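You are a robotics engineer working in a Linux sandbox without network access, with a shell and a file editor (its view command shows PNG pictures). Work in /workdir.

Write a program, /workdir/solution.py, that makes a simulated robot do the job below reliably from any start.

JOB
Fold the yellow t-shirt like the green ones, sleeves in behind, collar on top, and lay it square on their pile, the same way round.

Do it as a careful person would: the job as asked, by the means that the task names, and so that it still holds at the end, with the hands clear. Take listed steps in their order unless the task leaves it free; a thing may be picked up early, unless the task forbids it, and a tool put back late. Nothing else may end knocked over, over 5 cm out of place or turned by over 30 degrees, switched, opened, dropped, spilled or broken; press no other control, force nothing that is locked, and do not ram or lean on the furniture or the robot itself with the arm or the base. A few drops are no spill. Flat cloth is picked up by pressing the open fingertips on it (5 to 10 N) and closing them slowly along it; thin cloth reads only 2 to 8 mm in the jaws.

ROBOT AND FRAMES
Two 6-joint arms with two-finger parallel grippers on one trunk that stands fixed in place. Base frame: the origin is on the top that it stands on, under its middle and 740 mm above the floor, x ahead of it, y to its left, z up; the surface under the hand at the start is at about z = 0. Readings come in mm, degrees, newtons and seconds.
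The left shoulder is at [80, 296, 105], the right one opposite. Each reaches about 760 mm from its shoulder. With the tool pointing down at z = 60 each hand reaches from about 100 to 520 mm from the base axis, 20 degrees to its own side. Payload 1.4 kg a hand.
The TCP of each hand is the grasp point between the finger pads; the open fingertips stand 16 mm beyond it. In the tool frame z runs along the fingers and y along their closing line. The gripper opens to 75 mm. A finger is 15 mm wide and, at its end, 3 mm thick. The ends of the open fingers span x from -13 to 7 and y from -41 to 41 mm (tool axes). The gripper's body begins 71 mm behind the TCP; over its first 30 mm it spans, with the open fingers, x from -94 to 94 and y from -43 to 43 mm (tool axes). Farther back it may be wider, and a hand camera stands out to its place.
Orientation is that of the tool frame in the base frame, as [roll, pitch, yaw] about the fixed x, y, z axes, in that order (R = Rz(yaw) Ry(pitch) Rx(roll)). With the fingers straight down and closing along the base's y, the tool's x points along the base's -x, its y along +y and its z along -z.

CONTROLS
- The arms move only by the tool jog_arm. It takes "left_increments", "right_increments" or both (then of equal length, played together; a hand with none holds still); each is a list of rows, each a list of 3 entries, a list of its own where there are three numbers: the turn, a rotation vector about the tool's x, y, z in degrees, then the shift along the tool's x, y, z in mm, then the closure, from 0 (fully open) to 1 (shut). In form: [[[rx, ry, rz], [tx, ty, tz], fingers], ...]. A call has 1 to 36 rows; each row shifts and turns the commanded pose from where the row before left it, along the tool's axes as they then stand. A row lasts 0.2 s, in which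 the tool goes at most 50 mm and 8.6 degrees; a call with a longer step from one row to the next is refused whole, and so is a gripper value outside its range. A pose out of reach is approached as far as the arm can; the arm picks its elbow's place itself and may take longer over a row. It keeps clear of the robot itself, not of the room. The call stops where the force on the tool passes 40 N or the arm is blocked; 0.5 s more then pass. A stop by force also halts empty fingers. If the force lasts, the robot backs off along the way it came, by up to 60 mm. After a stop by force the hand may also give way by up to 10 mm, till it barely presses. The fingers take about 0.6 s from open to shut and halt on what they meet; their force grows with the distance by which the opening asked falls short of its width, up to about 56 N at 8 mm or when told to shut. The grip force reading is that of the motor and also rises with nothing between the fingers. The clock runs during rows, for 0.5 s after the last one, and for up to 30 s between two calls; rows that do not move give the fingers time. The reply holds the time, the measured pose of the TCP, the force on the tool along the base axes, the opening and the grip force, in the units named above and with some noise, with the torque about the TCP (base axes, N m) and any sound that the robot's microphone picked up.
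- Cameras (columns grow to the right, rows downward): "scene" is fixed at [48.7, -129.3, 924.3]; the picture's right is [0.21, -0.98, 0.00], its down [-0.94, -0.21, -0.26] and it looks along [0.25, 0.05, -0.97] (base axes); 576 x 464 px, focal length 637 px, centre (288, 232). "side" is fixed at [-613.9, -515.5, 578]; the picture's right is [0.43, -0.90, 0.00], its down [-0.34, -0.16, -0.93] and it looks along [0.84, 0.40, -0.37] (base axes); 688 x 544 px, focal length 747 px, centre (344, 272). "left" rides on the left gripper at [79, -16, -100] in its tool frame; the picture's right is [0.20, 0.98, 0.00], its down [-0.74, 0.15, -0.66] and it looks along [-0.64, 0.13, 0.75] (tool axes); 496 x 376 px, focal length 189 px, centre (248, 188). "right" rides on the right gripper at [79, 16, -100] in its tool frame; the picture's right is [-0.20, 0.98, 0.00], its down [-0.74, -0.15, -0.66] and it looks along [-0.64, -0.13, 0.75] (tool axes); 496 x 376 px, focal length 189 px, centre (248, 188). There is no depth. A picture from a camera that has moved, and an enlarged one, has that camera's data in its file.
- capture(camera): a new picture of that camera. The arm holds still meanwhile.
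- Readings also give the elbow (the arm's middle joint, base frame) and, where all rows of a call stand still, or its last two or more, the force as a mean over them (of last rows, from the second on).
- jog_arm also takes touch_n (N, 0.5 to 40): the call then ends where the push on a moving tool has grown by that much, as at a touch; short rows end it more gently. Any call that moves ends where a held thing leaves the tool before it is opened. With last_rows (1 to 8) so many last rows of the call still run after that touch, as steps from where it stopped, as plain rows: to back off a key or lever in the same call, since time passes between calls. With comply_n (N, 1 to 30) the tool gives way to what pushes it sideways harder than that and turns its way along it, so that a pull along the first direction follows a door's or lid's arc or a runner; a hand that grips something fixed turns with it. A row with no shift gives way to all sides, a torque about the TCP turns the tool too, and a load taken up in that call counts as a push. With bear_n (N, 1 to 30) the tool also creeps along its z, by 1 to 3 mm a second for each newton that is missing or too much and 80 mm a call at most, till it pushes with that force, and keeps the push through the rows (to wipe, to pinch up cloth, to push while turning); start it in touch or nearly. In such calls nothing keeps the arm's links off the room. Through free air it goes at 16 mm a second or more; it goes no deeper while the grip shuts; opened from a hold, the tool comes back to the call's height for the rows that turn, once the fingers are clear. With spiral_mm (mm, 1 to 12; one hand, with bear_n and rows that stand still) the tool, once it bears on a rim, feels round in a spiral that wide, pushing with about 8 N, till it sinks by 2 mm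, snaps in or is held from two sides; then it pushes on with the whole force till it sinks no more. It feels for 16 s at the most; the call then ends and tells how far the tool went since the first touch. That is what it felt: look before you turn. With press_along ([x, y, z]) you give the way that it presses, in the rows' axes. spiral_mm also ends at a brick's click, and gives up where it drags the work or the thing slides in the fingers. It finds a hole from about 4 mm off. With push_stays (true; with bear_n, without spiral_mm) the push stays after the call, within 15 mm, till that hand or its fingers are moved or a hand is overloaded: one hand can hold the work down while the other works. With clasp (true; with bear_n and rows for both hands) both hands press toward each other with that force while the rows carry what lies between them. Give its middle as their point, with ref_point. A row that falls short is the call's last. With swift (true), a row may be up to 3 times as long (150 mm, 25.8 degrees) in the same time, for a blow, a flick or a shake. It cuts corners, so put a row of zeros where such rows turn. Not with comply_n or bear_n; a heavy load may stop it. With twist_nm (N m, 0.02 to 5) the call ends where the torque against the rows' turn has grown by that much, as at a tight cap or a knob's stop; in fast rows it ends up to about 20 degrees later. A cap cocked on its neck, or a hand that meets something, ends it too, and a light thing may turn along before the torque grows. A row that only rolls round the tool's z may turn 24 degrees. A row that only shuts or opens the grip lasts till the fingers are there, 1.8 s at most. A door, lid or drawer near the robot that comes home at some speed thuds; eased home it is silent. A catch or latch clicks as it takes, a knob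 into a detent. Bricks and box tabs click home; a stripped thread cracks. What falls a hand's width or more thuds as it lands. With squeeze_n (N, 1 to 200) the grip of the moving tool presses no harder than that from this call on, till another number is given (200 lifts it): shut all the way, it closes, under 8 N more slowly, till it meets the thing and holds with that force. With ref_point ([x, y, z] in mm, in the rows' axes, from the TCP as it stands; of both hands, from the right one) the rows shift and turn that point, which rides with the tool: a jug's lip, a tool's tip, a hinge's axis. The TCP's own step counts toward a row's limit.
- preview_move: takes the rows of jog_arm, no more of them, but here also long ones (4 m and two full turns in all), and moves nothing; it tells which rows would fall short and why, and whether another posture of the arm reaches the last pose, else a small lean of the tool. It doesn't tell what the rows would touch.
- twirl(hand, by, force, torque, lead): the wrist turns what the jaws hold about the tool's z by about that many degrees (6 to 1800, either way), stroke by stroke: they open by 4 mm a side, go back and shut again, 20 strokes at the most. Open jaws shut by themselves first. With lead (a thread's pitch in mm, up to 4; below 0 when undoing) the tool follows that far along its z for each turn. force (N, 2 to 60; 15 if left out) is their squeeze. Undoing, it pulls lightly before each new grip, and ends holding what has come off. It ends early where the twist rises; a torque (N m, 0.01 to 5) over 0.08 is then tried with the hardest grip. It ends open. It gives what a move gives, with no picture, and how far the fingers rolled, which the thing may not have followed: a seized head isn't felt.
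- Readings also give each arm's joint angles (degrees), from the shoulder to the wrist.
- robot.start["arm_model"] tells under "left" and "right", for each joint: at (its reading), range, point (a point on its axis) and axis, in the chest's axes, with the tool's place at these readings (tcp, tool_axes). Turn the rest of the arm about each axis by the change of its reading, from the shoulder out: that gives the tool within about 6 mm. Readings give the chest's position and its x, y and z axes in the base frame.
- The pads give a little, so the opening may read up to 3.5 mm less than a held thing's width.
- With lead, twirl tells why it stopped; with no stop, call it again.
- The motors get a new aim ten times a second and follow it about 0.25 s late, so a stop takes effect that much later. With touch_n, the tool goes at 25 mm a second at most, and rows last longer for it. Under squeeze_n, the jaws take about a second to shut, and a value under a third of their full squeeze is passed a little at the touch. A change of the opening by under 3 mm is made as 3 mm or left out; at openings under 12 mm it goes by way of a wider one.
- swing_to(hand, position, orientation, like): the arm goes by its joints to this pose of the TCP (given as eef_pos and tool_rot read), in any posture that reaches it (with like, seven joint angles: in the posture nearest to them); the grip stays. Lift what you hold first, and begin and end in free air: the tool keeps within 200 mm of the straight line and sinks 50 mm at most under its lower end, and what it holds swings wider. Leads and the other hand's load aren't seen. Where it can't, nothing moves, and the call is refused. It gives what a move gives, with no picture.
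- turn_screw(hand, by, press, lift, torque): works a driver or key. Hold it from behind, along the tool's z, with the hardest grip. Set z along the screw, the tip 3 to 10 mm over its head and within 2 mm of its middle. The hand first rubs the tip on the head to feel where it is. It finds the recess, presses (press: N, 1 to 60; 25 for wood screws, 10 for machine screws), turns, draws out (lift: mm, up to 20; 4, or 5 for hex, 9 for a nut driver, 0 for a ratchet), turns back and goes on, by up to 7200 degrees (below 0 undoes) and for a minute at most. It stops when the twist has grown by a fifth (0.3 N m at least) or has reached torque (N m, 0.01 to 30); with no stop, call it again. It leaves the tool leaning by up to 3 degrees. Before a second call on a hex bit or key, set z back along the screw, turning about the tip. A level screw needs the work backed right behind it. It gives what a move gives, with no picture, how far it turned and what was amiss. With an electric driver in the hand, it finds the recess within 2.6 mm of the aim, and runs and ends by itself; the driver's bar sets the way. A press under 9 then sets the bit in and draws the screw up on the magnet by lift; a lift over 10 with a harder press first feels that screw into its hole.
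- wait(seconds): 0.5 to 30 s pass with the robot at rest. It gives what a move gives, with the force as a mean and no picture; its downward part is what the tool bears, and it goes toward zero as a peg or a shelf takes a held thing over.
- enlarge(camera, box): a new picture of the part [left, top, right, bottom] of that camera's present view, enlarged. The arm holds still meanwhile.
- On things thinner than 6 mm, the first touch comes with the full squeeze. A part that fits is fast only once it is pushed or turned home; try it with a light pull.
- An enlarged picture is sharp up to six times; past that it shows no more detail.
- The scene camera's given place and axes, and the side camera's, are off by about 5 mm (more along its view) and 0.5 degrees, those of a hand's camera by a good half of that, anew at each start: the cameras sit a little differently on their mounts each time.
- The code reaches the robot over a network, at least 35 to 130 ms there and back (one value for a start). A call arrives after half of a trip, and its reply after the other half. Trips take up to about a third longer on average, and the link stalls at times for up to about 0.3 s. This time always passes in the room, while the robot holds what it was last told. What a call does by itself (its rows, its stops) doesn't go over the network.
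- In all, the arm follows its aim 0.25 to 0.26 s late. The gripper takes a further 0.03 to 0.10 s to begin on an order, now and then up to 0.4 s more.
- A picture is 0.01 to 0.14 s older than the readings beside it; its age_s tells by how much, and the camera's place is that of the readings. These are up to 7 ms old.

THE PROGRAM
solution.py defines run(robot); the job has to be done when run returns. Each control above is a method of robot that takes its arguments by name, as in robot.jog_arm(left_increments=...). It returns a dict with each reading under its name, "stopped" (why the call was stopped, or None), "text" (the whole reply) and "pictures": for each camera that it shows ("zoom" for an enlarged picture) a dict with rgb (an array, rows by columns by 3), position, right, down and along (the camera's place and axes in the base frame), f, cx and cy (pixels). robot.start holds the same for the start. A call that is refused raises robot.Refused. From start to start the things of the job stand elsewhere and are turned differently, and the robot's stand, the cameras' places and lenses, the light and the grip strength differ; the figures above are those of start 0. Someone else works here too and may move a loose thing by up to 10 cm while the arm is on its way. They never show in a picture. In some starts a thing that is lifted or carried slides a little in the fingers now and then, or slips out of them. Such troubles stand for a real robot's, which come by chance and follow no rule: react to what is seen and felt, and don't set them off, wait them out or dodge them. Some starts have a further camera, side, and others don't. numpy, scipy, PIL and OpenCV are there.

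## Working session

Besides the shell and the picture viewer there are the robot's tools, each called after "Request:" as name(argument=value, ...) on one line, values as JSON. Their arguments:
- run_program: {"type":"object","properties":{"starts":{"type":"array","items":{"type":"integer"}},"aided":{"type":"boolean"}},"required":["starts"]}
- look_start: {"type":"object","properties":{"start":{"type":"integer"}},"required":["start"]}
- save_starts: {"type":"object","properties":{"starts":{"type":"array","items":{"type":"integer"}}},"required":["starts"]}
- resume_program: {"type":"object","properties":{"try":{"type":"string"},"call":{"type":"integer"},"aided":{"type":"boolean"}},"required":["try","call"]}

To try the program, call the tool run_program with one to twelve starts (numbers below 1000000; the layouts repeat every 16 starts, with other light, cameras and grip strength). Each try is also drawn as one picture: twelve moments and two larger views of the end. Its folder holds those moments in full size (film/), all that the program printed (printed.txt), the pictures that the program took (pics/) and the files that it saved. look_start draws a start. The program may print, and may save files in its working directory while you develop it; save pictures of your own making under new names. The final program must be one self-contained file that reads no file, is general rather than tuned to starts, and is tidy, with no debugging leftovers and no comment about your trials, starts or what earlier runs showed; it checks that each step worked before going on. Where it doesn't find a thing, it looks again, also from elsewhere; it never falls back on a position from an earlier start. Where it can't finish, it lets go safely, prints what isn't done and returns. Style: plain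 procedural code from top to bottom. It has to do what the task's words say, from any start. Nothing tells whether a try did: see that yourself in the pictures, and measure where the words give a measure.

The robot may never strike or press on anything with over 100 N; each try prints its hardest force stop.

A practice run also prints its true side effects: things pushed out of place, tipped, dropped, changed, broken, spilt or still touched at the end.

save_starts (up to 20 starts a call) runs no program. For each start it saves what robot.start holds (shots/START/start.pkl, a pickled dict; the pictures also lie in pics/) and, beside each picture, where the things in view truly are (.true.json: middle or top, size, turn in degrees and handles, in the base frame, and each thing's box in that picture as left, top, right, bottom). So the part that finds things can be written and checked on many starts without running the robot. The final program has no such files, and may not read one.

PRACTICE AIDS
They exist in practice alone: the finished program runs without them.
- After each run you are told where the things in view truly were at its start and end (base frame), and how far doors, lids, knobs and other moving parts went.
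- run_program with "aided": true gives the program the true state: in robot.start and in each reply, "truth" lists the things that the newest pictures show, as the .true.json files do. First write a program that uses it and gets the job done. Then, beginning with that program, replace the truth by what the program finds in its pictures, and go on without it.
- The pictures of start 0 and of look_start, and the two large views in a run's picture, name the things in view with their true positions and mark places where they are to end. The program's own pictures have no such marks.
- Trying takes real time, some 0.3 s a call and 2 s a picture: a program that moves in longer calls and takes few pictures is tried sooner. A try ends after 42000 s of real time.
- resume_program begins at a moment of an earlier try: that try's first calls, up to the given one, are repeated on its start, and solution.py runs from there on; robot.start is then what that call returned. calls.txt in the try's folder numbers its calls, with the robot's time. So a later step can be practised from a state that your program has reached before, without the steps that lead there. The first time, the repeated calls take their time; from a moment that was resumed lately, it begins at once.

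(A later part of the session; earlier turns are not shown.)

```bash
cd /workdir && cat parts/70_stack.py parts/80_job.py
```

```text
# ---------------------------------------------------------------- onto the pile
# The folded shirt is hung by the corners of its collar's end and laid on the pile, crease first. Where the left
# hand doesn't reach far enough for that, the right hand then draws it home by its crease.

CORNER, TAUT = 80.0, 9.0


def view_of(xy, radius=165.0):
    """The pose from which the right hand's camera sees all round a place, as straight from above as it can."""
    steps = np.arange(-200.0, 201.0, 40.0)
    ranges = (xy[0] + steps, xy[1] + steps, np.arange(230.0, 451.0, 55.0), np.arange(15.0, 76.0, 15.0), np.arange(-45.0, 46.0, 15.0),
              np.arange(-105.0, 106.0, 35.0), (opening(14.0),))
    poses = np.stack(np.meshgrid(*ranges, indexing="ij"), -1).reshape(-1, 7)
    axes, lens = axes_of("right", poses), room["right lens"]
    rim = np.array([[*(xy + radius * toward(a)), PILE_TOP] for a in np.arange(0.0, 360.0, 30.0)])
    pixels, depth = project(lens, (rim - poses[:, None, :3]) @ axes)
    column, row = np.abs(pixels[..., 0] - lens["cx"]), pixels[..., 1] - lens["cy"]
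    seen = (depth > 50.0) & (column < lens["cx"] - 20.0) & (row > 15.0 - lens["cy"]) & (row < np.minimum(1.3 * column - 55.0, 70.0))
    sight = poses[:, :3] + axes @ lens["position"] - [*xy, PILE_TOP]
    cost = 25.0 * (~seen).sum(1) + np.degrees(np.arccos(sight[:, 2] / np.linalg.norm(sight, axis=1)))
    poses = poses[np.argsort(cost + 0.02 * np.abs(poses[:, 5]) + 0.05 * np.abs(poses[:, 4]))[:10000]]
    return poses[np.argmax(slack("right", poses) >= 4.0)]


def look_from(robot, pose):
    """A picture of the right hand's camera from a pose."""
    move(robot, {"right": route_to("right", pose, 150.0)}, speed=300.0, rest=2)
    reply = robot.capture(camera="right")
    told(reply)  # DEV
    return reply["pictures"]["right"]


def set_right(robot, middle, axis):
    """The pile's middle as the right hand finds it from close above the right corner of its crease, or None."""
    to_middle, found = PILE_CORNER @ frame_of(axis), None
    axes = Rot.from_euler("z", heading(axis) - 90.0, degrees=True).as_matrix() @ DOWN
    for _ in range(3):
        pose = pose_of("right", np.array([*(middle - 0.5 * to_middle), PILE_TOP + 50.0]), axes, opening(14.0))
        corner = pile_corner(look_from(robot, tipped("right", pose, -to_middle, 25.0)), measured("right")[:3], axis)
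        log("  corner", corner is not None and (frame_of(axis) @ (corner + to_middle - middle)).round())  # DEV
        if corner is None or np.linalg.norm(corner + to_middle - middle) > 100.0:
            break
        found, guess, middle = corner + to_middle, middle, corner + to_middle
        if np.linalg.norm(found - guess) < 30.0:
            break
    return found


def find_pile(robot, *guesses):
    """The pile, with the pose from which it was seen from above."""
    for guess in guesses + (spot(590.0, 60.0), spot(600.0, -130.0), spot(600.0, 250.0), spot(400.0, 100.0)):
        for _ in range(3):
            pose = view_of(guess)
            picture, tips = look_from(robot, pose), measured("right")[:3]
            pile = pile_in(picture, tips)
            if pile is None:
                break
            if pile["sure"] and np.linalg.norm(pile["middle"] - guess) < 70.0:
                closer = pile_in(picture, tips, set_right(robot, pile["middle"], pile["axis"]))
                return {**(closer if closer["sure"] else pile), "view": pose}
            guess = pile["middle"]
    raise Unfinished("the pile of green t-shirts can't be seen")


def holds_at(hand, seam, point, axis, slant):
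    """Poses that hold a corner of the collar's end while the shirt trails from it at a slant; and their costs.

    seam is the line, in the tool's axes, along which the cloth leaves the fingers; it may bend about this line."""
    poses = np.array([[*point, tilt, lean, 0.0, 1.0] for tilt in np.arange(-20.0, 111.0, 4.0) for lean in np.arange(-56.0, 57.0, 4.0)])
    down, inward = -np.array([*toward(slant)[1] * axis, toward(slant)[0]]), np.array([*-SIDE[hand] * left_of(axis), 0.0])
    ahead, along = frame_of(toward(CORNER)) @ [down, inward]
    seen = along @ axes_of(hand, poses)
    poses[:, 5] = np.clip(wrap(np.degrees(np.arctan2(seen[:, 1], seen[:, 0])) - heading(seam)), -135.0, 25.0)
    poses = np.vstack([changed(np.zeros(7), spin=roll) + poses for roll in (0.0, 15.0, 30.0)])
    axes = axes_of(hand, poses)
    off = axes @ seam - along
    cost = (off ** 2).sum(1) - axes[:, :, 2] @ (0.5 * ahead - {"left": 0.3, "right": 1.6}[hand] * UP)
    cost -= 3.0 * np.minimum(slack(hand, poses) - 1.0, 0.0)
    best = np.argsort(cost)[np.arange(30) ** 2]
    return poses[best], cost[best]


def best_pair(left, right):
    """Of poses with costs for the left hand and for the right, the best two that keep the arms apart."""
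    i, j = np.indices((len(left[0]), len(right[0]))).reshape(2, -1)
    best = np.argmin(left[1][i] + right[1][j] - 0.1 * np.minimum(arms_apart(left[0][i], right[0][j]) - 32.0, 0.0))
    return {"left": left[0][i[best]], "right": right[0][j[best]]}


def laying_routes(held, box, middle, axis, ground):
    """Routes that hang the folded shirt from its collar's end, and lay it down, crease first, with this middle and axis.

    ground is the height on which the collar comes to lie."""
    places = {h: frame_of(box["axis"]) @ (hold[:2] - box["middle"]) + [0.0, TAUT * SIDE[h]] for h, hold in held.items()}
    length = 0.5 * (box["size"][0] + places["left"][0] + places["right"][0])
    turn, low, high = wrap(heading(axis) - heading(box["axis"])), ground + 30.0, PILE_TOP + length + 25.0
    ways = corner_ways(box["axis"], CORNER)
    seams = {h: -SIDE[h] * left_of(ways[h]) @ axes_of(h, hold)[0, :2] for h, hold in held.items()}

    def step(at, way, back, z, slant):
        return best_pair(*(holds_at(h, seams[h], [*(at + (places[h] - [back, 0.0]) @ frame_of(way)), z], way, slant) for h in SIDE))

    pairs = [{"left": aim["left"], "right": changed(held["right"], z=24.0)}, step(box["middle"], box["axis"], 35.0, 100.0, 45.0),
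             step(box["middle"], box["axis"], 120.0, 175.0, 0.0)]
    pairs += [step((1.0 - s) * box["middle"] + s * middle, toward(heading(box["axis"]) + s * turn), back, high, 0.0)
              for s, back in ((0.0, 150.0), (0.5, 150.0), (1.0, length))]
    pairs += [step(middle, axis, share * length, low + rise * (high - low), slant)
              for share, rise, slant in ((0.98, 0.82, 0.0), (0.55, 0.52, 25.0), (0.18, 0.16, 60.0), (0.0, 0.0, 80.0))]
    return {h: [pair[h] for pair in pairs] for h in SIDE}


def nearest_laying(robot, held, box, pile):
    """The laying routes that leave the shirt as little short of home as both arms allow."""
    frame, tried = frame_of(pile["axis"]), []
    shorts = np.array([(ahead, aside) for ahead in np.arange(0.0, 201.0, 15.0) for aside in np.arange(0.0, 181.0, 15.0)])
    for short in shorts[np.argsort(shorts @ [1.0, 2.2] + 60.0 * (shorts > 0.0).sum(1))]:
        middle = pile["middle"] + short @ frame
        if max(reach("left", middle + [-105.0, 62.0] @ frame) - 780.0, reach("left", middle + [75.0, 62.0] @ frame) - 768.0) > 0.0 or len(tried) > 5:
            continue
        routes = laying_routes(held, box, middle, pile["axis"], np.interp(short[0], [45.0, 110.0], [PILE_TOP, 8.0]))
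        poses = {h: np.array(route[1:]) for h, route in routes.items()}
        margin = min([slack(h, poses[h]).min() for h in SIDE] + [arms_apart(poses["left"], poses["right"]).min() - 26.0])
        log("TURN", short, round(heading(pile["axis"])), round(margin), *[str(poses[h][:, 3:6].round().astype(int).tolist()).replace(", ", ",") for h in SIDE])  # DEV
        if margin >= 0.0 and can_follow(robot, routes):
            return routes
        tried.append((min(margin, 0.0), routes))
    return max(tried, key=lambda t: t[0])[1]


def take_pack(robot, pack):
    """Pinches the folded shirt at the two corners where its shoulders lie on its hem, with all their layers."""
    axis, ways = pack["axis"], corner_ways(pack["axis"], CORNER)
    frame, corners, depths = {"hem": pack["middle"], "axis": axis}, {}, {}
    for hand, side in SIDE.items():
        hem = frame_of(axis) @ (pack["hems"][hand] - pack["middle"])
        station = np.clip(hem[0] - 3.0, 0.5 * pack["size"][0] - 55.0, 0.5 * pack["size"][0] - 28.0)
        edge = side_edge(pack, frame, side, [station])[0]
        corners[hand], depths[hand] = places_on(frame, station, side * edge), np.clip(edge - side * hem[1] + 24.0, 30.0, 44.0)
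        log("  holds", hand, hem.round(), round(station), round(edge))  # DEV
    return take_corners(robot, corners, ways, depths, 3.3, -10.0 * axis)


def lay_on_pile(robot, pack, pile):
    """Hangs the folded shirt from its collar's end and lays it on the pile, as far as both hands reach."""
    held = take_pack(robot, pack)
    if held is None:
        return False
    routes = nearest_laying(robot, held, pack, pile)
    if not carry(robot, {h: route[:3] for h, route in routes.items()}, 200.0):
        return False
    seen = shirt_in(scene_picture(robot), least=0.05)
    show("  raised"); log("  left behind", seen and ((seen["points"] - 0.5 * (held["left"] + held["right"])[:2]) @ pack["axis"]).max().round())  # DEV
    if not carry(robot, {h: route[3:6] for h, route in routes.items()}, 200.0, rest=1):
        return False
    show("  hung"); peek(robot)  # DEV
    if not set_down(robot, {h: route[6:] for h, route in routes.items()}, 150.0):
        return False
    show("  laid"); peek(robot)  # DEV
    away = {"left": -40.0 * toward(facing("left", aim["left"])), "right": 14.0 * corner_ways(pile["axis"], CORNER)["right"]}
    let_go(robot, away, gap=28.0, stay=True)
    let_go(robot, hands=["left"])
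    return True


def draw_by_edge(robot, at, step):
    """Draws the shirt over the pile by a step, holding it at the middle of the edge that leads."""
    way = unit(step)
    grips = grips_for({"right": (at - 26.0 * way, heading(way), 0.0)}, PILE_TOP + 6.0)
    held = take_hold(robot, grips, {"right": -way}, gap=52.0)
    if held is None:
        return
    hold = held["right"][0]
    if set_down(robot, {"right": [carried("right", hold, hold[:2] + share * step, hold[2] + 18.0) for share in (0.0, 0.7, 1.0)]}, 90.0):
        show("  drawn", ["right"])  # DEV
        let_go(robot, {"right": 6.0 * way}, gap=40.0, hands=["right"], stay=True)


def square_up(robot, pack, pile):
    """Draws the shirt, along and across, until it lies in the middle of the pile. Returns it as it is seen then, or None."""
    frame, half = frame_of(pile["axis"]), 0.5 * pack["size"]
    for pulls_left in range(3, -1, -1):
        shirt = shirt_on(robot, pile)
        if shirt is None:
            return None
        low, high = np.percentile((shirt["points"] - pile["middle"]) @ frame.T, [1.5, 98.5], axis=0)
        off = np.where(low + high > 70.0, low + 0.97 * half, np.where(low + high < -70.0, high - 0.97 * half, 0.5 * (low + high)))
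        log("OFF", last["time"], off.round(), low.round(), high.round())  # DEV
        k = np.argmax(np.abs(off))
        if abs(off[k]) < 14.0 or not pulls_left or not face_up(shirt):
            break
        step = -off[k] * frame[k]
        step -= np.clip(off[1 - k], -0.15 * abs(off[k]), 0.15 * abs(off[k])) * frame[1 - k]
        draw_by_edge(robot, pile["middle"] + off @ frame - np.sign(off[k]) * half[k] * frame[k], step)
    return shirt


def shirt_on(robot, pile):
    """The yellow shirt as it is seen from above the pile, or None."""
    picture = look_from(robot, pile["view"])
    return shirt_in(drooped(picture, measured("right")[:3], pile["droop"]), PILE_TOP + 16.0)


def fault_of(shirt, pile):
    """What is wrong with the way the shirt lies on the pile, or None."""
    if shirt is None:
        return "the t-shirt is not on the pile"
    box, frame = box_of(shirt, pile["axis"]), frame_of(pile["axis"])
    shift, turn = frame @ (box["middle"] - pile["middle"]), wrap(heading(box["axis"]) - heading(pile["axis"]))
    boxed(box); log("FINAL", shift.round(), round(turn), box["size"].round())  # DEV
    if not face_up(shirt) or (box["middle"] - shirt["print"].mean(0)) @ pile["axis"] < 10.0:
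        return "the t-shirt is not the same way round as the others"
    if (np.abs(box["size"] - FOLDED) > 25.0).any() or box["fill"] < 0.86 or box["out"] > 16.0:
        return "the t-shirt is not folded neatly to the size of the others"
    if (np.abs(shift) + 0.5 * np.abs(box["size"] - FOLDED) > 25.0).any() or abs(turn) > 10.0:
        return "the t-shirt does not lie square on the pile"
    return None


def take_off(robot, shirt, pile):
    """Lifts the shirt off the pile, as far as it lies on it, and lays it on the table."""
    local = np.abs((shirt["points"] - pile["middle"]) @ frame_of(pile["axis"]).T)
    above = shirt["points"][(local < 0.5 * FOLDED - 20.0).all(1)]
    if len(above) * CELL ** 2 < 3000.0:
        return
    xy = above.mean(0)
    grips = grips_for({"right": (xy, facing("right", xy) + 90.0, 45.0)}, PILE_TOP + 10.0)
    if take_hold(robot, grips, {"right": pile["axis"]}) and carry(robot, {"right": [held_at("right", xy, 400.0)]}, 200.0):
        draw_out(robot)


# ---------------------------------------------------------------- the job

def get_ready(robot):
    """Takes in how the arms and the cameras stand, and clears the view of the table."""
    last.update(robot.start)
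    for hand in SIDE:
        aim[hand] = measured(hand)
    pictures = robot.start["pictures"]
    room["scene error"] = scene_error(pictures["scene"])
    room["side"] = pictures.get("side")  # DEV
    axes, picture = axes_of("right", aim["right"])[0], pictures["right"]
    room["right lens"] = {**picture, "position": (np.asarray(picture["position"], float) - aim["right"][:3]) @ axes,
                          **{k: np.asarray(picture[k], float) @ axes for k in ("right", "down", "along")}}
    let_go(robot)


def do_job(robot):
    """Spreads, folds and stacks the shirt; begins again from the table while the result is not neat."""
    get_ready(robot)
    room["lenient"] = True  # DEV
    fault, heaped = "the t-shirt is not folded", True
    while last["time"] < PATIENCE:
        pack = fold_up(robot, *spread_out(robot, heaped))
        heaped = False
        if pack is None:
            log("BAD FOLD"); return  # DEV
            continue
        pile = find_pile(robot)
        lay_on_pile(robot, pack, pile)
        shirt = square_up(robot, pack, pile)
        fault = fault_of(shirt, pile)
        log("FAULT", fault); return  # DEV
        if fault is None:
            return
        if shirt and last["time"] < PATIENCE - 250.0:
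            take_off(robot, shirt, pile)
        elif shirt:
            break
        let_go(robot)
    raise Unfinished(fault)


def run(robot):
    try:
        do_job(robot)
        print("The t-shirt lies folded on the pile.")
    except Unfinished as why:
        log("UNFINISHED", why)  # DEV
        print("Not done:", why)
    let_go(robot)
```

```bash
cd /workdir && cat parts/30_sight.py parts/40_pile.py
```

```text
# ---------------------------------------------------------------- seeing
# Pictures are redrawn as seen from straight above, on one grid over the table.

CELL = 2.0
GRID = np.stack(np.meshgrid(np.arange(-160.0, 800.0, CELL), np.arange(-760.0, 620.0, CELL), indexing="ij"), -1)


def project(picture, points):
    """Pixel (column, row) and depth of points (..., 3)."""
    d = np.asarray(points, float) - picture["position"]
    depth = d @ np.asarray(picture["along"], float)
    scale = picture["f"] / np.maximum(depth, 1.0)
    return np.stack([picture["cx"] + scale * (d @ np.asarray(picture["right"], float)),
                     picture["cy"] + scale * (d @ np.asarray(picture["down"], float))], -1), depth


def sample(picture, xy, z):
    """The picture's colours at places (rows, columns, 2) of a level plane, and which of them it shows."""
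    pixels, depth = project(picture, np.concatenate([xy, np.full(xy.shape[:2] + (1,), float(z))], -1))
    rgb = np.asarray(picture["rgb"], np.float32)
    shown = (depth > 20.0) & (pixels > 1.0).all(-1) & (pixels < np.array(rgb.shape[1::-1]) - 1.0).all(-1)
    pixels = np.clip(pixels - 0.5, -5.0, 5000.0).astype(np.float32)
    return cv2.remap(cv2.GaussianBlur(rgb, (0, 0), 0.8), pixels[..., 0], pixels[..., 1], cv2.INTER_LINEAR), shown


def tints(colours):
    """How yellow and how green colours are, whatever their brightness."""
    r, g, b = np.moveaxis(np.log(colours + 4.0), -1, 0)
    return (g - b) - 0.6 * (r - g), g - r


def largest_patch(mask, least=1.0):
    """The largest patch of a mask, with those that have at least this share of its size."""
    labels, count = ndimage.label(ndimage.binary_opening(mask, iterations=1))
    if not count:
        return np.zeros_like(mask)
    sizes = np.bincount(labels.ravel())[1:]
    return ndimage.binary_fill_holes(np.isin(labels, 1 + np.flatnonzero(sizes >= least * sizes.max())))


def yellow_mask(colours, shown, least):
    """Where the yellow cloth is, told from the bare table round it."""
    yellow, green = tints(colours)
    lit = shown & (colours.max(-1) > 0.3 * np.percentile(colours.max(-1)[shown], 80))
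    warm = lit & (green < -0.03)
    if warm.sum() < 200:
        return np.zeros_like(shown)
    table, cloth = np.percentile(yellow[warm], [20.0, 99.0])
    if cloth - table < 0.2:
        return np.zeros_like(shown)
    for _ in range(3):
        mask = largest_patch(shown & (green < 0.0) & (colours.max(-1) > 25.0) & (yellow > 0.5 * (table + cloth)), least)
        rim = ndimage.binary_dilation(mask, iterations=12) & ~ndimage.binary_dilation(mask, iterations=3) & warm
        if mask.sum() < 50 or rim.sum() < 50:
            break
        table, cloth = np.median(yellow[rim]), np.median(yellow[mask])
    return mask


def outline_of(mask):
    contour = max(cv2.findContours(mask.astype(np.uint8), cv2.RETR_EXTERNAL, cv2.CHAIN_APPROX_NONE)[0], key=len)[:, 0]
    return GRID[contour[:, 1], contour[:, 0]]


def on_table(xy):
    normal, wall = room["wall"]
    return (xy @ normal[:2] < wall - 3.0) & (xy @ normal[:2] > -240.0)


def shirt_in(picture, z=4.0, least=1.0):
    """The places that the yellow shirt and its print cover, its outline, and where the bare table shows; or None."""
    colours, shown = sample(picture, GRID, z)
    shown &= on_table(GRID)
    mask = yellow_mask(colours, shown, least) if shown.any() else shown
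    if mask.sum() * CELL ** 2 < 4000.0:
        return None
    sealed = ndimage.binary_fill_holes(mask | ndimage.binary_closing(mask, iterations=6))
    printed = ndimage.binary_opening(sealed & (colours[..., 2] > colours[..., 0] + 3.0) & (colours[..., 2] > colours[..., 1]))
    mask = ndimage.binary_fill_holes(mask | printed)
    warmth, light = np.log((colours[..., 0] + 4.0) / (colours[..., 2] + 4.0)), colours.max(-1)
    bare = shown & ~mask & (warmth > np.median(warmth[shown & ~mask]) - 0.16) & (light > 0.42 * np.median(light[shown]))
    return {"points": GRID[mask], "outline": outline_of(mask), "area": mask.sum() * CELL ** 2, "print": GRID[printed],
            "bare": bare, "picture": picture}


def edges_along(points, origin, axis, stations):
    """The cloth's right and left edges (offsets to the left of an axis) at stations along that axis."""
    along, across = (points - origin) @ axis, (points - origin) @ left_of(axis)
    slices = [across[np.abs(along - v) <= 2.5] for v in stations]
    return np.array([(s.min(), s.max()) if len(s) else (np.nan, np.nan) for s in slices])


def stitched(shirt, middle, inward, offsets, edge):
    """Whether a line of stitches runs just inside an edge; edge is how far inward it lies at offsets from its middle."""
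    along, steps = np.arange(offsets[0], offsets[-1]), np.arange(-45.0, 70.0)
    colours, _ = sample(shirt["picture"], middle - along[:, None, None] * left_of(inward) + steps[:, None] * inward, 6.0)
    line = ndimage.gaussian_filter(np.log(colours[..., :2].sum(-1) + 8.0), (4.0, 1.2), order=(0, 2))
    near = np.abs(steps - np.interp(along, offsets, edge)[:, None] - 16.0) < 8.0
    return np.percentile((line * near).max(1), 15.0) > 0.012


def reach_past(shirt, places, out):
    """How far the cloth reaches past places, along out; nan where something hides its edge."""
    past = np.array([edges_along(shirt["points"], place, -left_of(out), [0.0])[0, 1] for place in places])
    cells = np.nan_to_num((places + np.outer(past + 9.0, out) - GRID[0, 0]) / CELL).astype(int)
    return np.where(shirt["bare"][cells[:, 0], cells[:, 1]], past, np.nan)


def body_frame(shirt, axis):
    """The middle of the hem, the direction to the collar, the width and the length of a shirt that lies flat."""
    points = shirt["points"]
    hem = points.mean(0)
    for _ in range(3):
        hem = hem + axis * np.percentile((points - hem) @ axis, 1.0)
        stations = np.arange(35.0, 230.0, 8.0)
        edges = edges_along(points, hem, axis, stations)
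        seen = np.isfinite(edges[:, 0])
        slope, offset = np.polyfit(stations[seen], edges[seen].mean(1), 1)
        hem, axis = hem + offset * left_of(axis), unit(axis + slope * left_of(axis))
    ends = edges_along(points, hem, -left_of(axis), np.arange(-60.0, 61.0, 10.0))
    start = np.nanmedian(ends[:, 0])
    return {"hem": hem + start * axis, "axis": axis, "width": np.nanmedian(edges[:, 1] - edges[:, 0]) + CELL,
            "length": np.nanpercentile(ends[:, 1], 75) - start + CELL}


def box_of(shirt, axis):
    """The rectangle that a folded shirt fills, with how fully it does and how far anything sticks out of it."""
    origin = shirt["points"].mean(0)
    best = None
    for turn in np.arange(-24.0, 25.0, 1.0):
        way = toward(heading(axis) + turn)
        frame = np.array([way, left_of(way)])
        local = (shirt["points"] - origin) @ frame.T
        low, high = np.percentile(local, [1.5, 98.5], axis=0)
        size = (high - low) / 0.97
        if best is None or size.prod() < best["size"].prod():
            best = {"middle": origin + 0.5 * (low + high) @ frame, "axis": way, "size": size, "fill": shirt["area"] / size.prod(),
                    "out": (np.abs(local - 0.5 * (low + high)) - 0.5 * size).max()}
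    return best


def edge_under(picture, tips, inward):
    """How far inside the cloth's edge the point between the fingertips stands, along inward; None if no edge shows."""
    steps = np.arange(-62.0, 62.5, 1.0)
    near = left_of(inward) * np.sign(left_of(inward) @ (np.asarray(picture["position"], float)[:2] - tips[:2]))
    colours, _ = sample(picture, tips[:2] + steps[None, :, None] * inward + np.arange(6.0, 15.0, 2.0)[:, None, None] * near, tips[2] + 2.0)
    yellow = np.median(tints(colours)[0], axis=0)
    yellow = np.clip(yellow, *np.percentile(yellow, [20.0, 80.0]))
    rise = np.convolve(yellow, np.repeat([1.0, -1.0], 12) / 12.0, "valid")
    return -(steps[np.argmax(rise)] + 11.5) if rise.max() > 0.1 else None


def plate_seen(picture, hand):
    """Where the inner end of an arm's base plate seems to be, and where it is; None if it is out of view."""
    x, y = np.meshgrid(np.arange(-25.0, 145.5, 0.5), np.arange(145.0, 265.5, 0.5), indexing="ij")
    plate = (np.abs(x - foot(hand)[0]) < 35.0) & (y > 200.0)
    colours, shown = sample(picture, np.stack([x, SIDE[hand] * y], -1)[50:-50, 50:-50], 2.0)
    if shown.mean() < 0.3:
        return None
    dark, bright = np.percentile(colours.sum(-1)[shown], [3.0, 80.0])
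    vote = shown * np.clip(4.0 * (0.5 * (dark + bright) - colours.sum(-1)) / (bright - dark + 1.0), -1.0, 1.0)
    fit = cv2.matchTemplate(2.0 * plate.astype(np.float32) - 1.0, vote.astype(np.float32), cv2.TM_CCORR) / np.abs(vote).sum()
    if fit.max() < 0.8:
        return None
    shift = 25.0 - 0.5 * np.array(np.unravel_index(np.argmax(fit), fit.shape))
    place = np.array([foot(hand)[0], 200.0 * SIDE[hand], 2.0])
    return place + [shift[0], SIDE[hand] * shift[1], 0.0], place


def remounted(picture, error):
    """The picture with its camera shifted (mm) and turned (degrees) by error."""
    turn = Rot.from_rotvec(error[3:], degrees=True)
    axes = {k: turn.apply(np.array(picture[k], float)) for k in ("right", "down", "along")}
    return {**picture, **axes, "position": np.asarray(picture["position"], float) + error[:3]}


def scene_error(picture):
    """How the scene camera sits on its mount, judged by the robot's own base plates."""
    marks = [mark for mark in (plate_seen(picture, hand) for hand in SIDE) if mark]

    def misfit(error):
        pixels = [project(remounted(picture, error), true)[0] - project(picture, seen)[0] for seen, true in marks]
        return np.concatenate(pixels + [error / [5.0, 5.0, 8.0, 0.5, 0.5, 0.5]])

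    return optimize.least_squares(misfit, np.zeros(6)).x


# ---------------------------------------------------------------- the pile
# A folded shirt is known by its middle and the direction to its collar.

PILE_TOP = 40.0
FOLDED = np.array([228.0, 186.0])
PILE_CORNER = np.array([112.0, 88.0])
HALF_TOP = np.array([[-110.0, 0.0], [-109.0, 76.0], [-99.0, 86.0], [88.0, 89.0], [98.0, 63.0], [110.0, 50.0], [100.0, 24.0], [98.0, 0.0]])


def frame_of(axis):
    return np.array([axis, left_of(axis)])


def rays_to_plane(picture, pixels, z):
    """Where pixels (n, 2) lie on a level plane."""
    slopes = (pixels - [picture["cx"], picture["cy"]]) / picture["f"]
    rays = slopes @ np.array([picture["right"], picture["down"]], float) + picture["along"]
    position = np.asarray(picture["position"], float)
    return position[:2] + rays[:, :2] * ((z - position[2]) / np.minimum(rays[:, 2:], -1e-3))


def green_mask(colours, shown):
    """Where the green cloth is, and where there is light enough to tell."""
    light = colours.sum(-1)
    r, g, b = np.moveaxis(np.log(colours + 4.0), -1, 0)
    lit = shown & (light > 0.3 * np.percentile(light[shown], 70))
    return (g - r > max(np.percentile((g - r)[lit], 20.0) + 0.14, 0.04)) & (g - b > 0.04), lit


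def green_top(picture):
    """The upper face of the pile: places that it covers, places of its print, and pixels of its free edge."""
    colours, shown = sample(picture, GRID, PILE_TOP)
    if (shown & on_table(GRID)).sum() < 5000:
        return None
    greenish, lit = green_mask(colours, shown & on_table(GRID))
    green, light = largest_patch(lit & greenish), colours.sum(-1)
    if green.sum() * CELL ** 2 < 5000.0:
        return None
    blue = lit & (colours[..., 2] > 1.16 * colours[..., 1]) & ndimage.binary_dilation(green, iterations=8)
    top = largest_patch(green & (light > 0.72 * np.median(light[green])) | ndimage.binary_dilation(blue, iterations=2))
    hidden = ~shown | ndimage.binary_opening(~lit & ~greenish, iterations=3)
    free = top & ~ndimage.binary_erosion(top) & ~ndimage.binary_dilation(hidden, iterations=4)
    if blue.sum() < 30 or free.sum() < 60:
        return None
    return GRID[top], GRID[blue], project(picture, np.column_stack([GRID[free], np.full(free.sum(), PILE_TOP)]))[0][::2]


def pile_corner(picture, tips, axis):
    """Where the right corner of the pile's crease lies, as the fingertips will find it; None if it doesn't show."""
    steps = np.arange(-140.0, 140.0, CELL)
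    colours, shown = sample(picture, tips[:2] + steps[:, None, None] * axis + steps[None, :, None] * left_of(axis), PILE_TOP - 4.0)
    greenish, lit = green_mask(colours, shown)
    green = largest_patch(greenish & lit)
    columns = np.flatnonzero(green.any(0))
    if len(columns) < 25:
        return None
    return tips[:2] + np.median(steps[np.argmax(green[:, columns[10:40]], axis=0)]) * axis + steps[columns[0]] * left_of(axis)


def off_outline(points, middle, axis):
    """How far points lie from the outline of a folded shirt."""
    local = np.stack([(points - middle) @ axis, np.abs((points - middle) @ left_of(axis))], 1)
    return segment_distance(local[:, None], HALF_TOP[:-1], HALF_TOP[1:]).min(1)


def drooped(picture, tips, droop):
    """A hand's picture, with the hand turned about its fingertips (degrees about x and y) and raised (mm) by droop."""
    turn, lever = np.array([droop[0], droop[1], 0.0]), np.asarray(picture["position"], float) - tips
    return remounted(picture, np.concatenate([Rot.from_rotvec(turn, degrees=True).apply(lever) - lever + droop[2] * UP, turn]))


def pile_in(picture, tips, known=None):
    """The pile in a hand's picture, as the fingertips will find it, with the hand's droop; None if it doesn't show.

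    known is where its middle has been found from close by."""
    top = green_top(picture)
    if top is None:
        return None
    covered, printed, edge = top

    def misfit(x):
        off = off_outline(rays_to_plane(drooped(picture, tips, x[3:]), edge, PILE_TOP), x[:2], toward(x[2]))
        return np.concatenate([off / 4.0, x[3:] / [3.0, 3.0, 10.0], np.tile((x[:2] - known) / 4.0, 20) if known is not None else []])

    middle = covered.mean(0)
    to_collar = middle - printed.mean(0)
    fits = [optimize.least_squares(misfit, [*middle, heading(to_collar) + turn, 0.0, 0.0, 0.0], loss="soft_l1", f_scale=0.7, max_nfev=25)
            for turn in (-40.0, 0.0, 40.0)]
    x = min(fits, key=lambda fit: fit.cost).x
    fit = np.percentile(misfit(x)[:len(edge)], 80)
    sure = np.linalg.norm(to_collar - 43.0 * toward(x[2])) < 15.0 and fit < 1.5 and np.abs(x[3:5]).max() < 10.0
    log("PILE", last.get("time"), x.round(1), (4.0 * fit).round(1), sure)  # DEV
    return {"middle": x[:2] if sure else middle, "axis": toward(x[2]), "droop": x[3:], "sure": sure}
```

```bash
cd /workdir && cat parts/50_spread.py
```

```text
# ---------------------------------------------------------------- spreading the shirt out
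# The shirt is laid face down between the robot and the wall, with its hem toward the wall.

OUT = room["wall"][0][:2]
ALONG = -left_of(OUT)
MIDDLE, HEM, HEM_SPAN = 213.0, 430.0, 282.0
PATIENCE = 900.0


def spot(along, out):
    return along * ALONG + out * OUT


def scene_picture(robot):
    reply = robot.capture(camera="scene")
    told(reply)  # DEV
    return remounted(reply["pictures"]["scene"], room["scene error"])


def look(robot):
    """The yellow shirt as it lies; if the scene camera misses it, the right hand's camera looks round."""
    shirt = shirt_in(scene_picture(robot))
    if shirt is None:
        let_go(robot)
        shirt = shirt_in(scene_picture(robot))
    for along in (MIDDLE, MIDDLE + 250.0, MIDDLE - 200.0):
        if shirt is None:
            shirt = shirt_in(look_from(robot, view_of(spot(along, 200.0))))
    if shirt is None:
        raise Unfinished("the yellow t-shirt can't be seen")
    return shirt


def face_up(shirt):
    return len(shirt["print"]) * CELL ** 2 > 300.0


def end_of(shirt, way):
    """The shirt's farthest end in a direction."""
    return shirt["points"][np.argmax(shirt["points"] @ way)]


def far_end(shirt, hold):
    """Of the ends that lie far from where the shirt was drawn to, the one most to the left."""
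    distances = np.linalg.norm(shirt["outline"] - hold, axis=1)
    ends = shirt["outline"][(distances == ndimage.maximum_filter1d(distances, 21, mode="wrap")) & (distances > 0.78 * distances.max())]
    return ends[np.argmax(ends @ left_of(shirt["points"].mean(0) - hold))]


def by_hands(a, b):
    """Two places, each with the hand that is to take it."""
    return dict(zip(SIDE, sorted((a, b), key=lambda place: -place[1])))


def open_hem(shirt):
    """The hem's corners (hand -> corner) and the way from them to the collar, if the hem lies open; else None."""
    found, offsets = [], np.arange(-110.0, 111.0, 10.0)
    for turn in np.arange(-180.0, 180.0, 15.0):
        a, b = (end_of(shirt, toward(heading(OUT) + turn + k)) for k in (39.0, -39.0))
        if not 255.0 < np.linalg.norm(b - a) < 345.0:
            continue
        middle, axis = 0.5 * (a + b), -left_of(unit(b - a))
        edge = edges_along(shirt["points"], middle, -left_of(axis), offsets)[:, 0]
        askew = np.abs(edges_along(shirt["points"], middle, axis, [50.0, 90.0, 130.0]) - [-153.0, 153.0])
        square = (askew < 45.0).all() and shirt["area"] > 85000.0
        if (np.abs(edge) < 35.0).all() and (square or np.abs(edge).mean() < 18.0 and stitched(shirt, middle, axis, offsets, edge)):
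            cost = np.abs(edge).mean() + 0.1 * min(abs(turn), 90.0) + (0.5 * askew.mean() if square else 130.0 - 0.25 * np.linalg.norm(b - a))
            found.append((cost, by_hands(a, b), axis))
    return min(found, key=lambda f: f[0])[1:] if found else None


def lies_flat(shirt, least_width):
    """The body's frame if the shirt lies spread out and face down where it can be folded, else None."""
    if shirt["area"] < 400.0 * least_width or face_up(shirt):
        return None
    body = body_frame(shirt, -OUT)
    widths = np.diff(edges_along(shirt["points"], body["hem"], body["axis"], np.arange(40.0, 230.0, 20.0)))
    log("  flat", round(shirt["area"] / 1e3), round(body["width"]), round(body["length"]), np.abs(widths - body["width"]).max().round(), (body["hem"] @ np.array([ALONG, OUT]).T).round(), round(heading(-body["axis"])))  # DEV
    in_place = abs(body["hem"] @ ALONG - MIDDLE) < 30.0 and abs(body["hem"] @ OUT - HEM) < 28.0 and -body["axis"] @ OUT > 0.985
    whole = least_width < body["width"] < 340.0 and 405.0 < body["length"] < 450.0 and (np.abs(widths - body["width"]) < 24.0).all()
    return body if in_place and whole else None


def take_ends(robot, shirt, ends):
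    """Pinches the shirt just inside ends of it (hand -> end). False if a hand gets no hold.

    A hand that has caught several layers takes only the upper one instead, farther in."""
    inward = {h: unit(shirt["points"][np.linalg.norm(shirt["points"] - end, axis=1) < 60.0].mean(0) - end) for h, end in ends.items()}
    grips = grips_for({h: (end + 22.0 * inward[h], heading(inward[h]), 90.0) for h, end in ends.items()})
    if take_hold(robot, grips, inward) is None:
        return False
    thick = {h: changed(g, g[:2] + 18.0 * inward[h]) for h, g in grips.items() if last[h + "_finger_gap"] > 3.3}
    if thick:
        log("  THICK", list(thick))  # DEV
        let_go(robot, gap=36.0, hands=list(thick), stay=True)
    return not thick or take_hold(robot, thick, inward, gap=28.0) is not None


def take_loose_end(robot, shirt):
    """Pinches the loose end that lies over a heap at its deepest notch: lightly, and deeper if the hand stays empty."""
    sides = spatial.ConvexHull(shirt["outline"]).equations
    depths = -(shirt["outline"] @ sides[:, :2].T + sides[:, 2])
    notch = np.argmax(depths.min(1))
    inward = -sides[np.argmin(depths[notch]), :2]
    for depth, z in ((18.0, 18.0), (12.0, 12.0), (12.0, 6.0)):
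        xy = shirt["outline"][notch] + depth * inward
        grips = grips_for({"right": (xy, facing("right", xy) + 90.0, 45.0)}, z)
        if grips and pinch(robot, grips, {"right": inward}, gap=45.0, clear=60.0, press=False) and holds("right"):
            return True
        let_go(robot, gap=40.0, hands=["right"], stay=True)
    return False


def draw_out(robot):
    """Hangs the shirt from the right hand and lays it down long, so that its far end lies before the left hand."""
    ways = [(aim["right"][:2], max(aim["right"][2], 120.0)), (spot(235.0, 174.0), 420.0), (spot(172.0, 253.0), 510.0),
            (spot(95.0, 360.0), 490.0), (spot(371.0, -21.0), 25.0)]
    return carry(robot, {"right": [held_at("right", xy, z) for xy, z in ways]}, 260.0)


def lay_by_diagonal(robot, shirt):
    """Draws a crumpled shirt out by one end after another, each time by the one that hung lowest, until it lies
    at its full length. Then it is hung between these two ends and laid down."""
    ends = [end_of(shirt, toward(heading(ALONG) + turn)) for turn in (0.0, 60.0, -60.0, 120.0, 180.0)]
    for draws_left in (2, 1, 0):
        if not holds("right"):
            if not any(take_ends(robot, shirt, {"right": end}) for end in ends) or not draw_out(robot):
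                return
            shirt = look(robot)
        lengths = np.linalg.norm(shirt["outline"] - aim["right"][:2], axis=1)
        ends = [shirt["outline"][np.argmax(lengths)]]
        log("  drawn", last["time"], round(lengths.max()))  # DEV
        if lengths.max() > 432.0 or not draws_left:
            return lay_by_ends(robot, shirt, {"left": ends[0]})
        let_go(robot, hands=["right"], stay=True)


def span():
    return np.linalg.norm(measured("left")[:2] - measured("right")[:2])


def abreast(width, *places):
    """Routes that keep the hands side by side, a width apart, through places (way out from the robot, height)."""
    return {h: [held_at(h, spot(MIDDLE - 0.5 * s * width, out), z) for out, z in places] for h, s in SIDE.items()}


def lay_by_ends(robot, shirt, ends):
    """Takes ends of the shirt (hand -> end), hangs it taut between the hands and lays it down toward the robot."""
    if not take_ends(robot, shirt, ends):
        return
    width = np.clip(span() - 20.0, 220.0, 410.0)
    if not carry(robot, abreast(width, (275.0, 300.0), (400.0, 380.0), (420.0, 360.0)), 240.0, rest=2):
        return
    lag = width - span()
    while width < 400.0 and width - span() < lag + 16.0:
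        width += 20.0
        if not carry(robot, abreast(width, (420.0, 360.0)), 120.0):
            return
        log("  widen", round(width), round(span()))  # DEV
    width = min(width, span() + lag)
    routes = abreast(width, (395.0, 340.0))
    if carry(robot, {h: routes[h] + end for h, end in abreast(width - 20.0, (115.0, 22.0)).items()}, 260.0):
        let_go(robot)


def lay_by_hem(robot, corners, axis):
    """Hangs the shirt from its hem's corners (hand -> corner) and lays it down away from the robot."""
    inward = {h: unit(unit(corners[OTHER[h]] - corners[h]) + axis) for h in SIDE}
    held = take_hold(robot, grips_for({h: (corners[h] + 22.0 * inward[h], heading(axis), 90.0) for h in SIDE}), inward)
    if held is None:
        return
    routes = abreast(HEM_SPAN, (250.0, 400.0), (75.0, 480.0))
    if not carry(robot, {h: [held_at(h, aim[h][:2] + 20.0 * axis, 80.0)] + routes[h] for h in SIDE}, 260.0, rest=2):
        return
    routes = abreast(HEM_SPAN, (HEM - 420.0, 450.0), (HEM - 36.0, 48.0), (HEM - 16.0, 12.0))
    for hand, route in routes.items():
        hold = held[hand][0]
        for pose in route[1:]:
            pose[2] += hold[2] + max(droop_of(hand, pose) - droop_of(hand, hold), 0.0)
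    if carry(robot, routes, 260.0):
        let_go(robot, {hand: 8.0 * OUT for hand in SIDE})


def next_ends(shirt, laid_by_hem):
    """The two ends by which a shirt that lies partly open is to be hung next."""
    ends = {h: end_of(shirt, -s * ALONG - 0.4 * OUT) for h, s in SIDE.items()}
    if laid_by_hem:
        return {"left": end_of(shirt, OUT - ALONG), "right": ends["left"]} if face_up(shirt) else ends
    apex = end_of(shirt, OUT)
    near, far = sorted(ends.values(), key=lambda end: np.linalg.norm(end - apex))
    return by_hands(apex, near if np.linalg.norm(near - apex) > 245.0 else far)


def spread_out(robot):
    """Brings the shirt to lie flat and face down. Returns how it is seen and its body's frame."""
    lays = []
    while last["time"] < PATIENCE:
        shirt = look(robot)
        body = lies_flat(shirt, 298.0 if lays.count("hem") < 2 else 285.0)
        log("LOOK", last["time"], "area", round(shirt["area"] / 1e3), "print", len(shirt["print"]), lays)  # DEV
        if body:
            return shirt, body
        hem, laid_by_hem = None if holds("right") else open_hem(shirt), lays[-1:] == ["hem"]
        if hem and lays[-2:] != ["hem", "hem"] and not (laid_by_hem and face_up(shirt)):
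            lays.append("hem")
            lay_by_hem(robot, *hem)
        elif 0 < lays.count("ends") < (6 if shirt["area"] > 90000.0 else 3) and shirt["area"] > 58000.0:
            lays.append("ends")
            lay_by_ends(robot, shirt, next_ends(shirt, laid_by_hem))
        elif shirt["area"] < 34000.0 and len(lays) < 2 and not face_up(shirt) and not holds("right") and take_loose_end(robot, shirt):
            lays.append("ends")
            if draw_out(robot):
                shirt = look(robot)
                lay_by_ends(robot, shirt, {"left": far_end(shirt, aim["right"][:2])})
        else:
            lays = ["drawn", "ends"]
            lay_by_diagonal(robot, shirt)
        let_go(robot)
    raise Unfinished("the t-shirt would not spread out flat")
```

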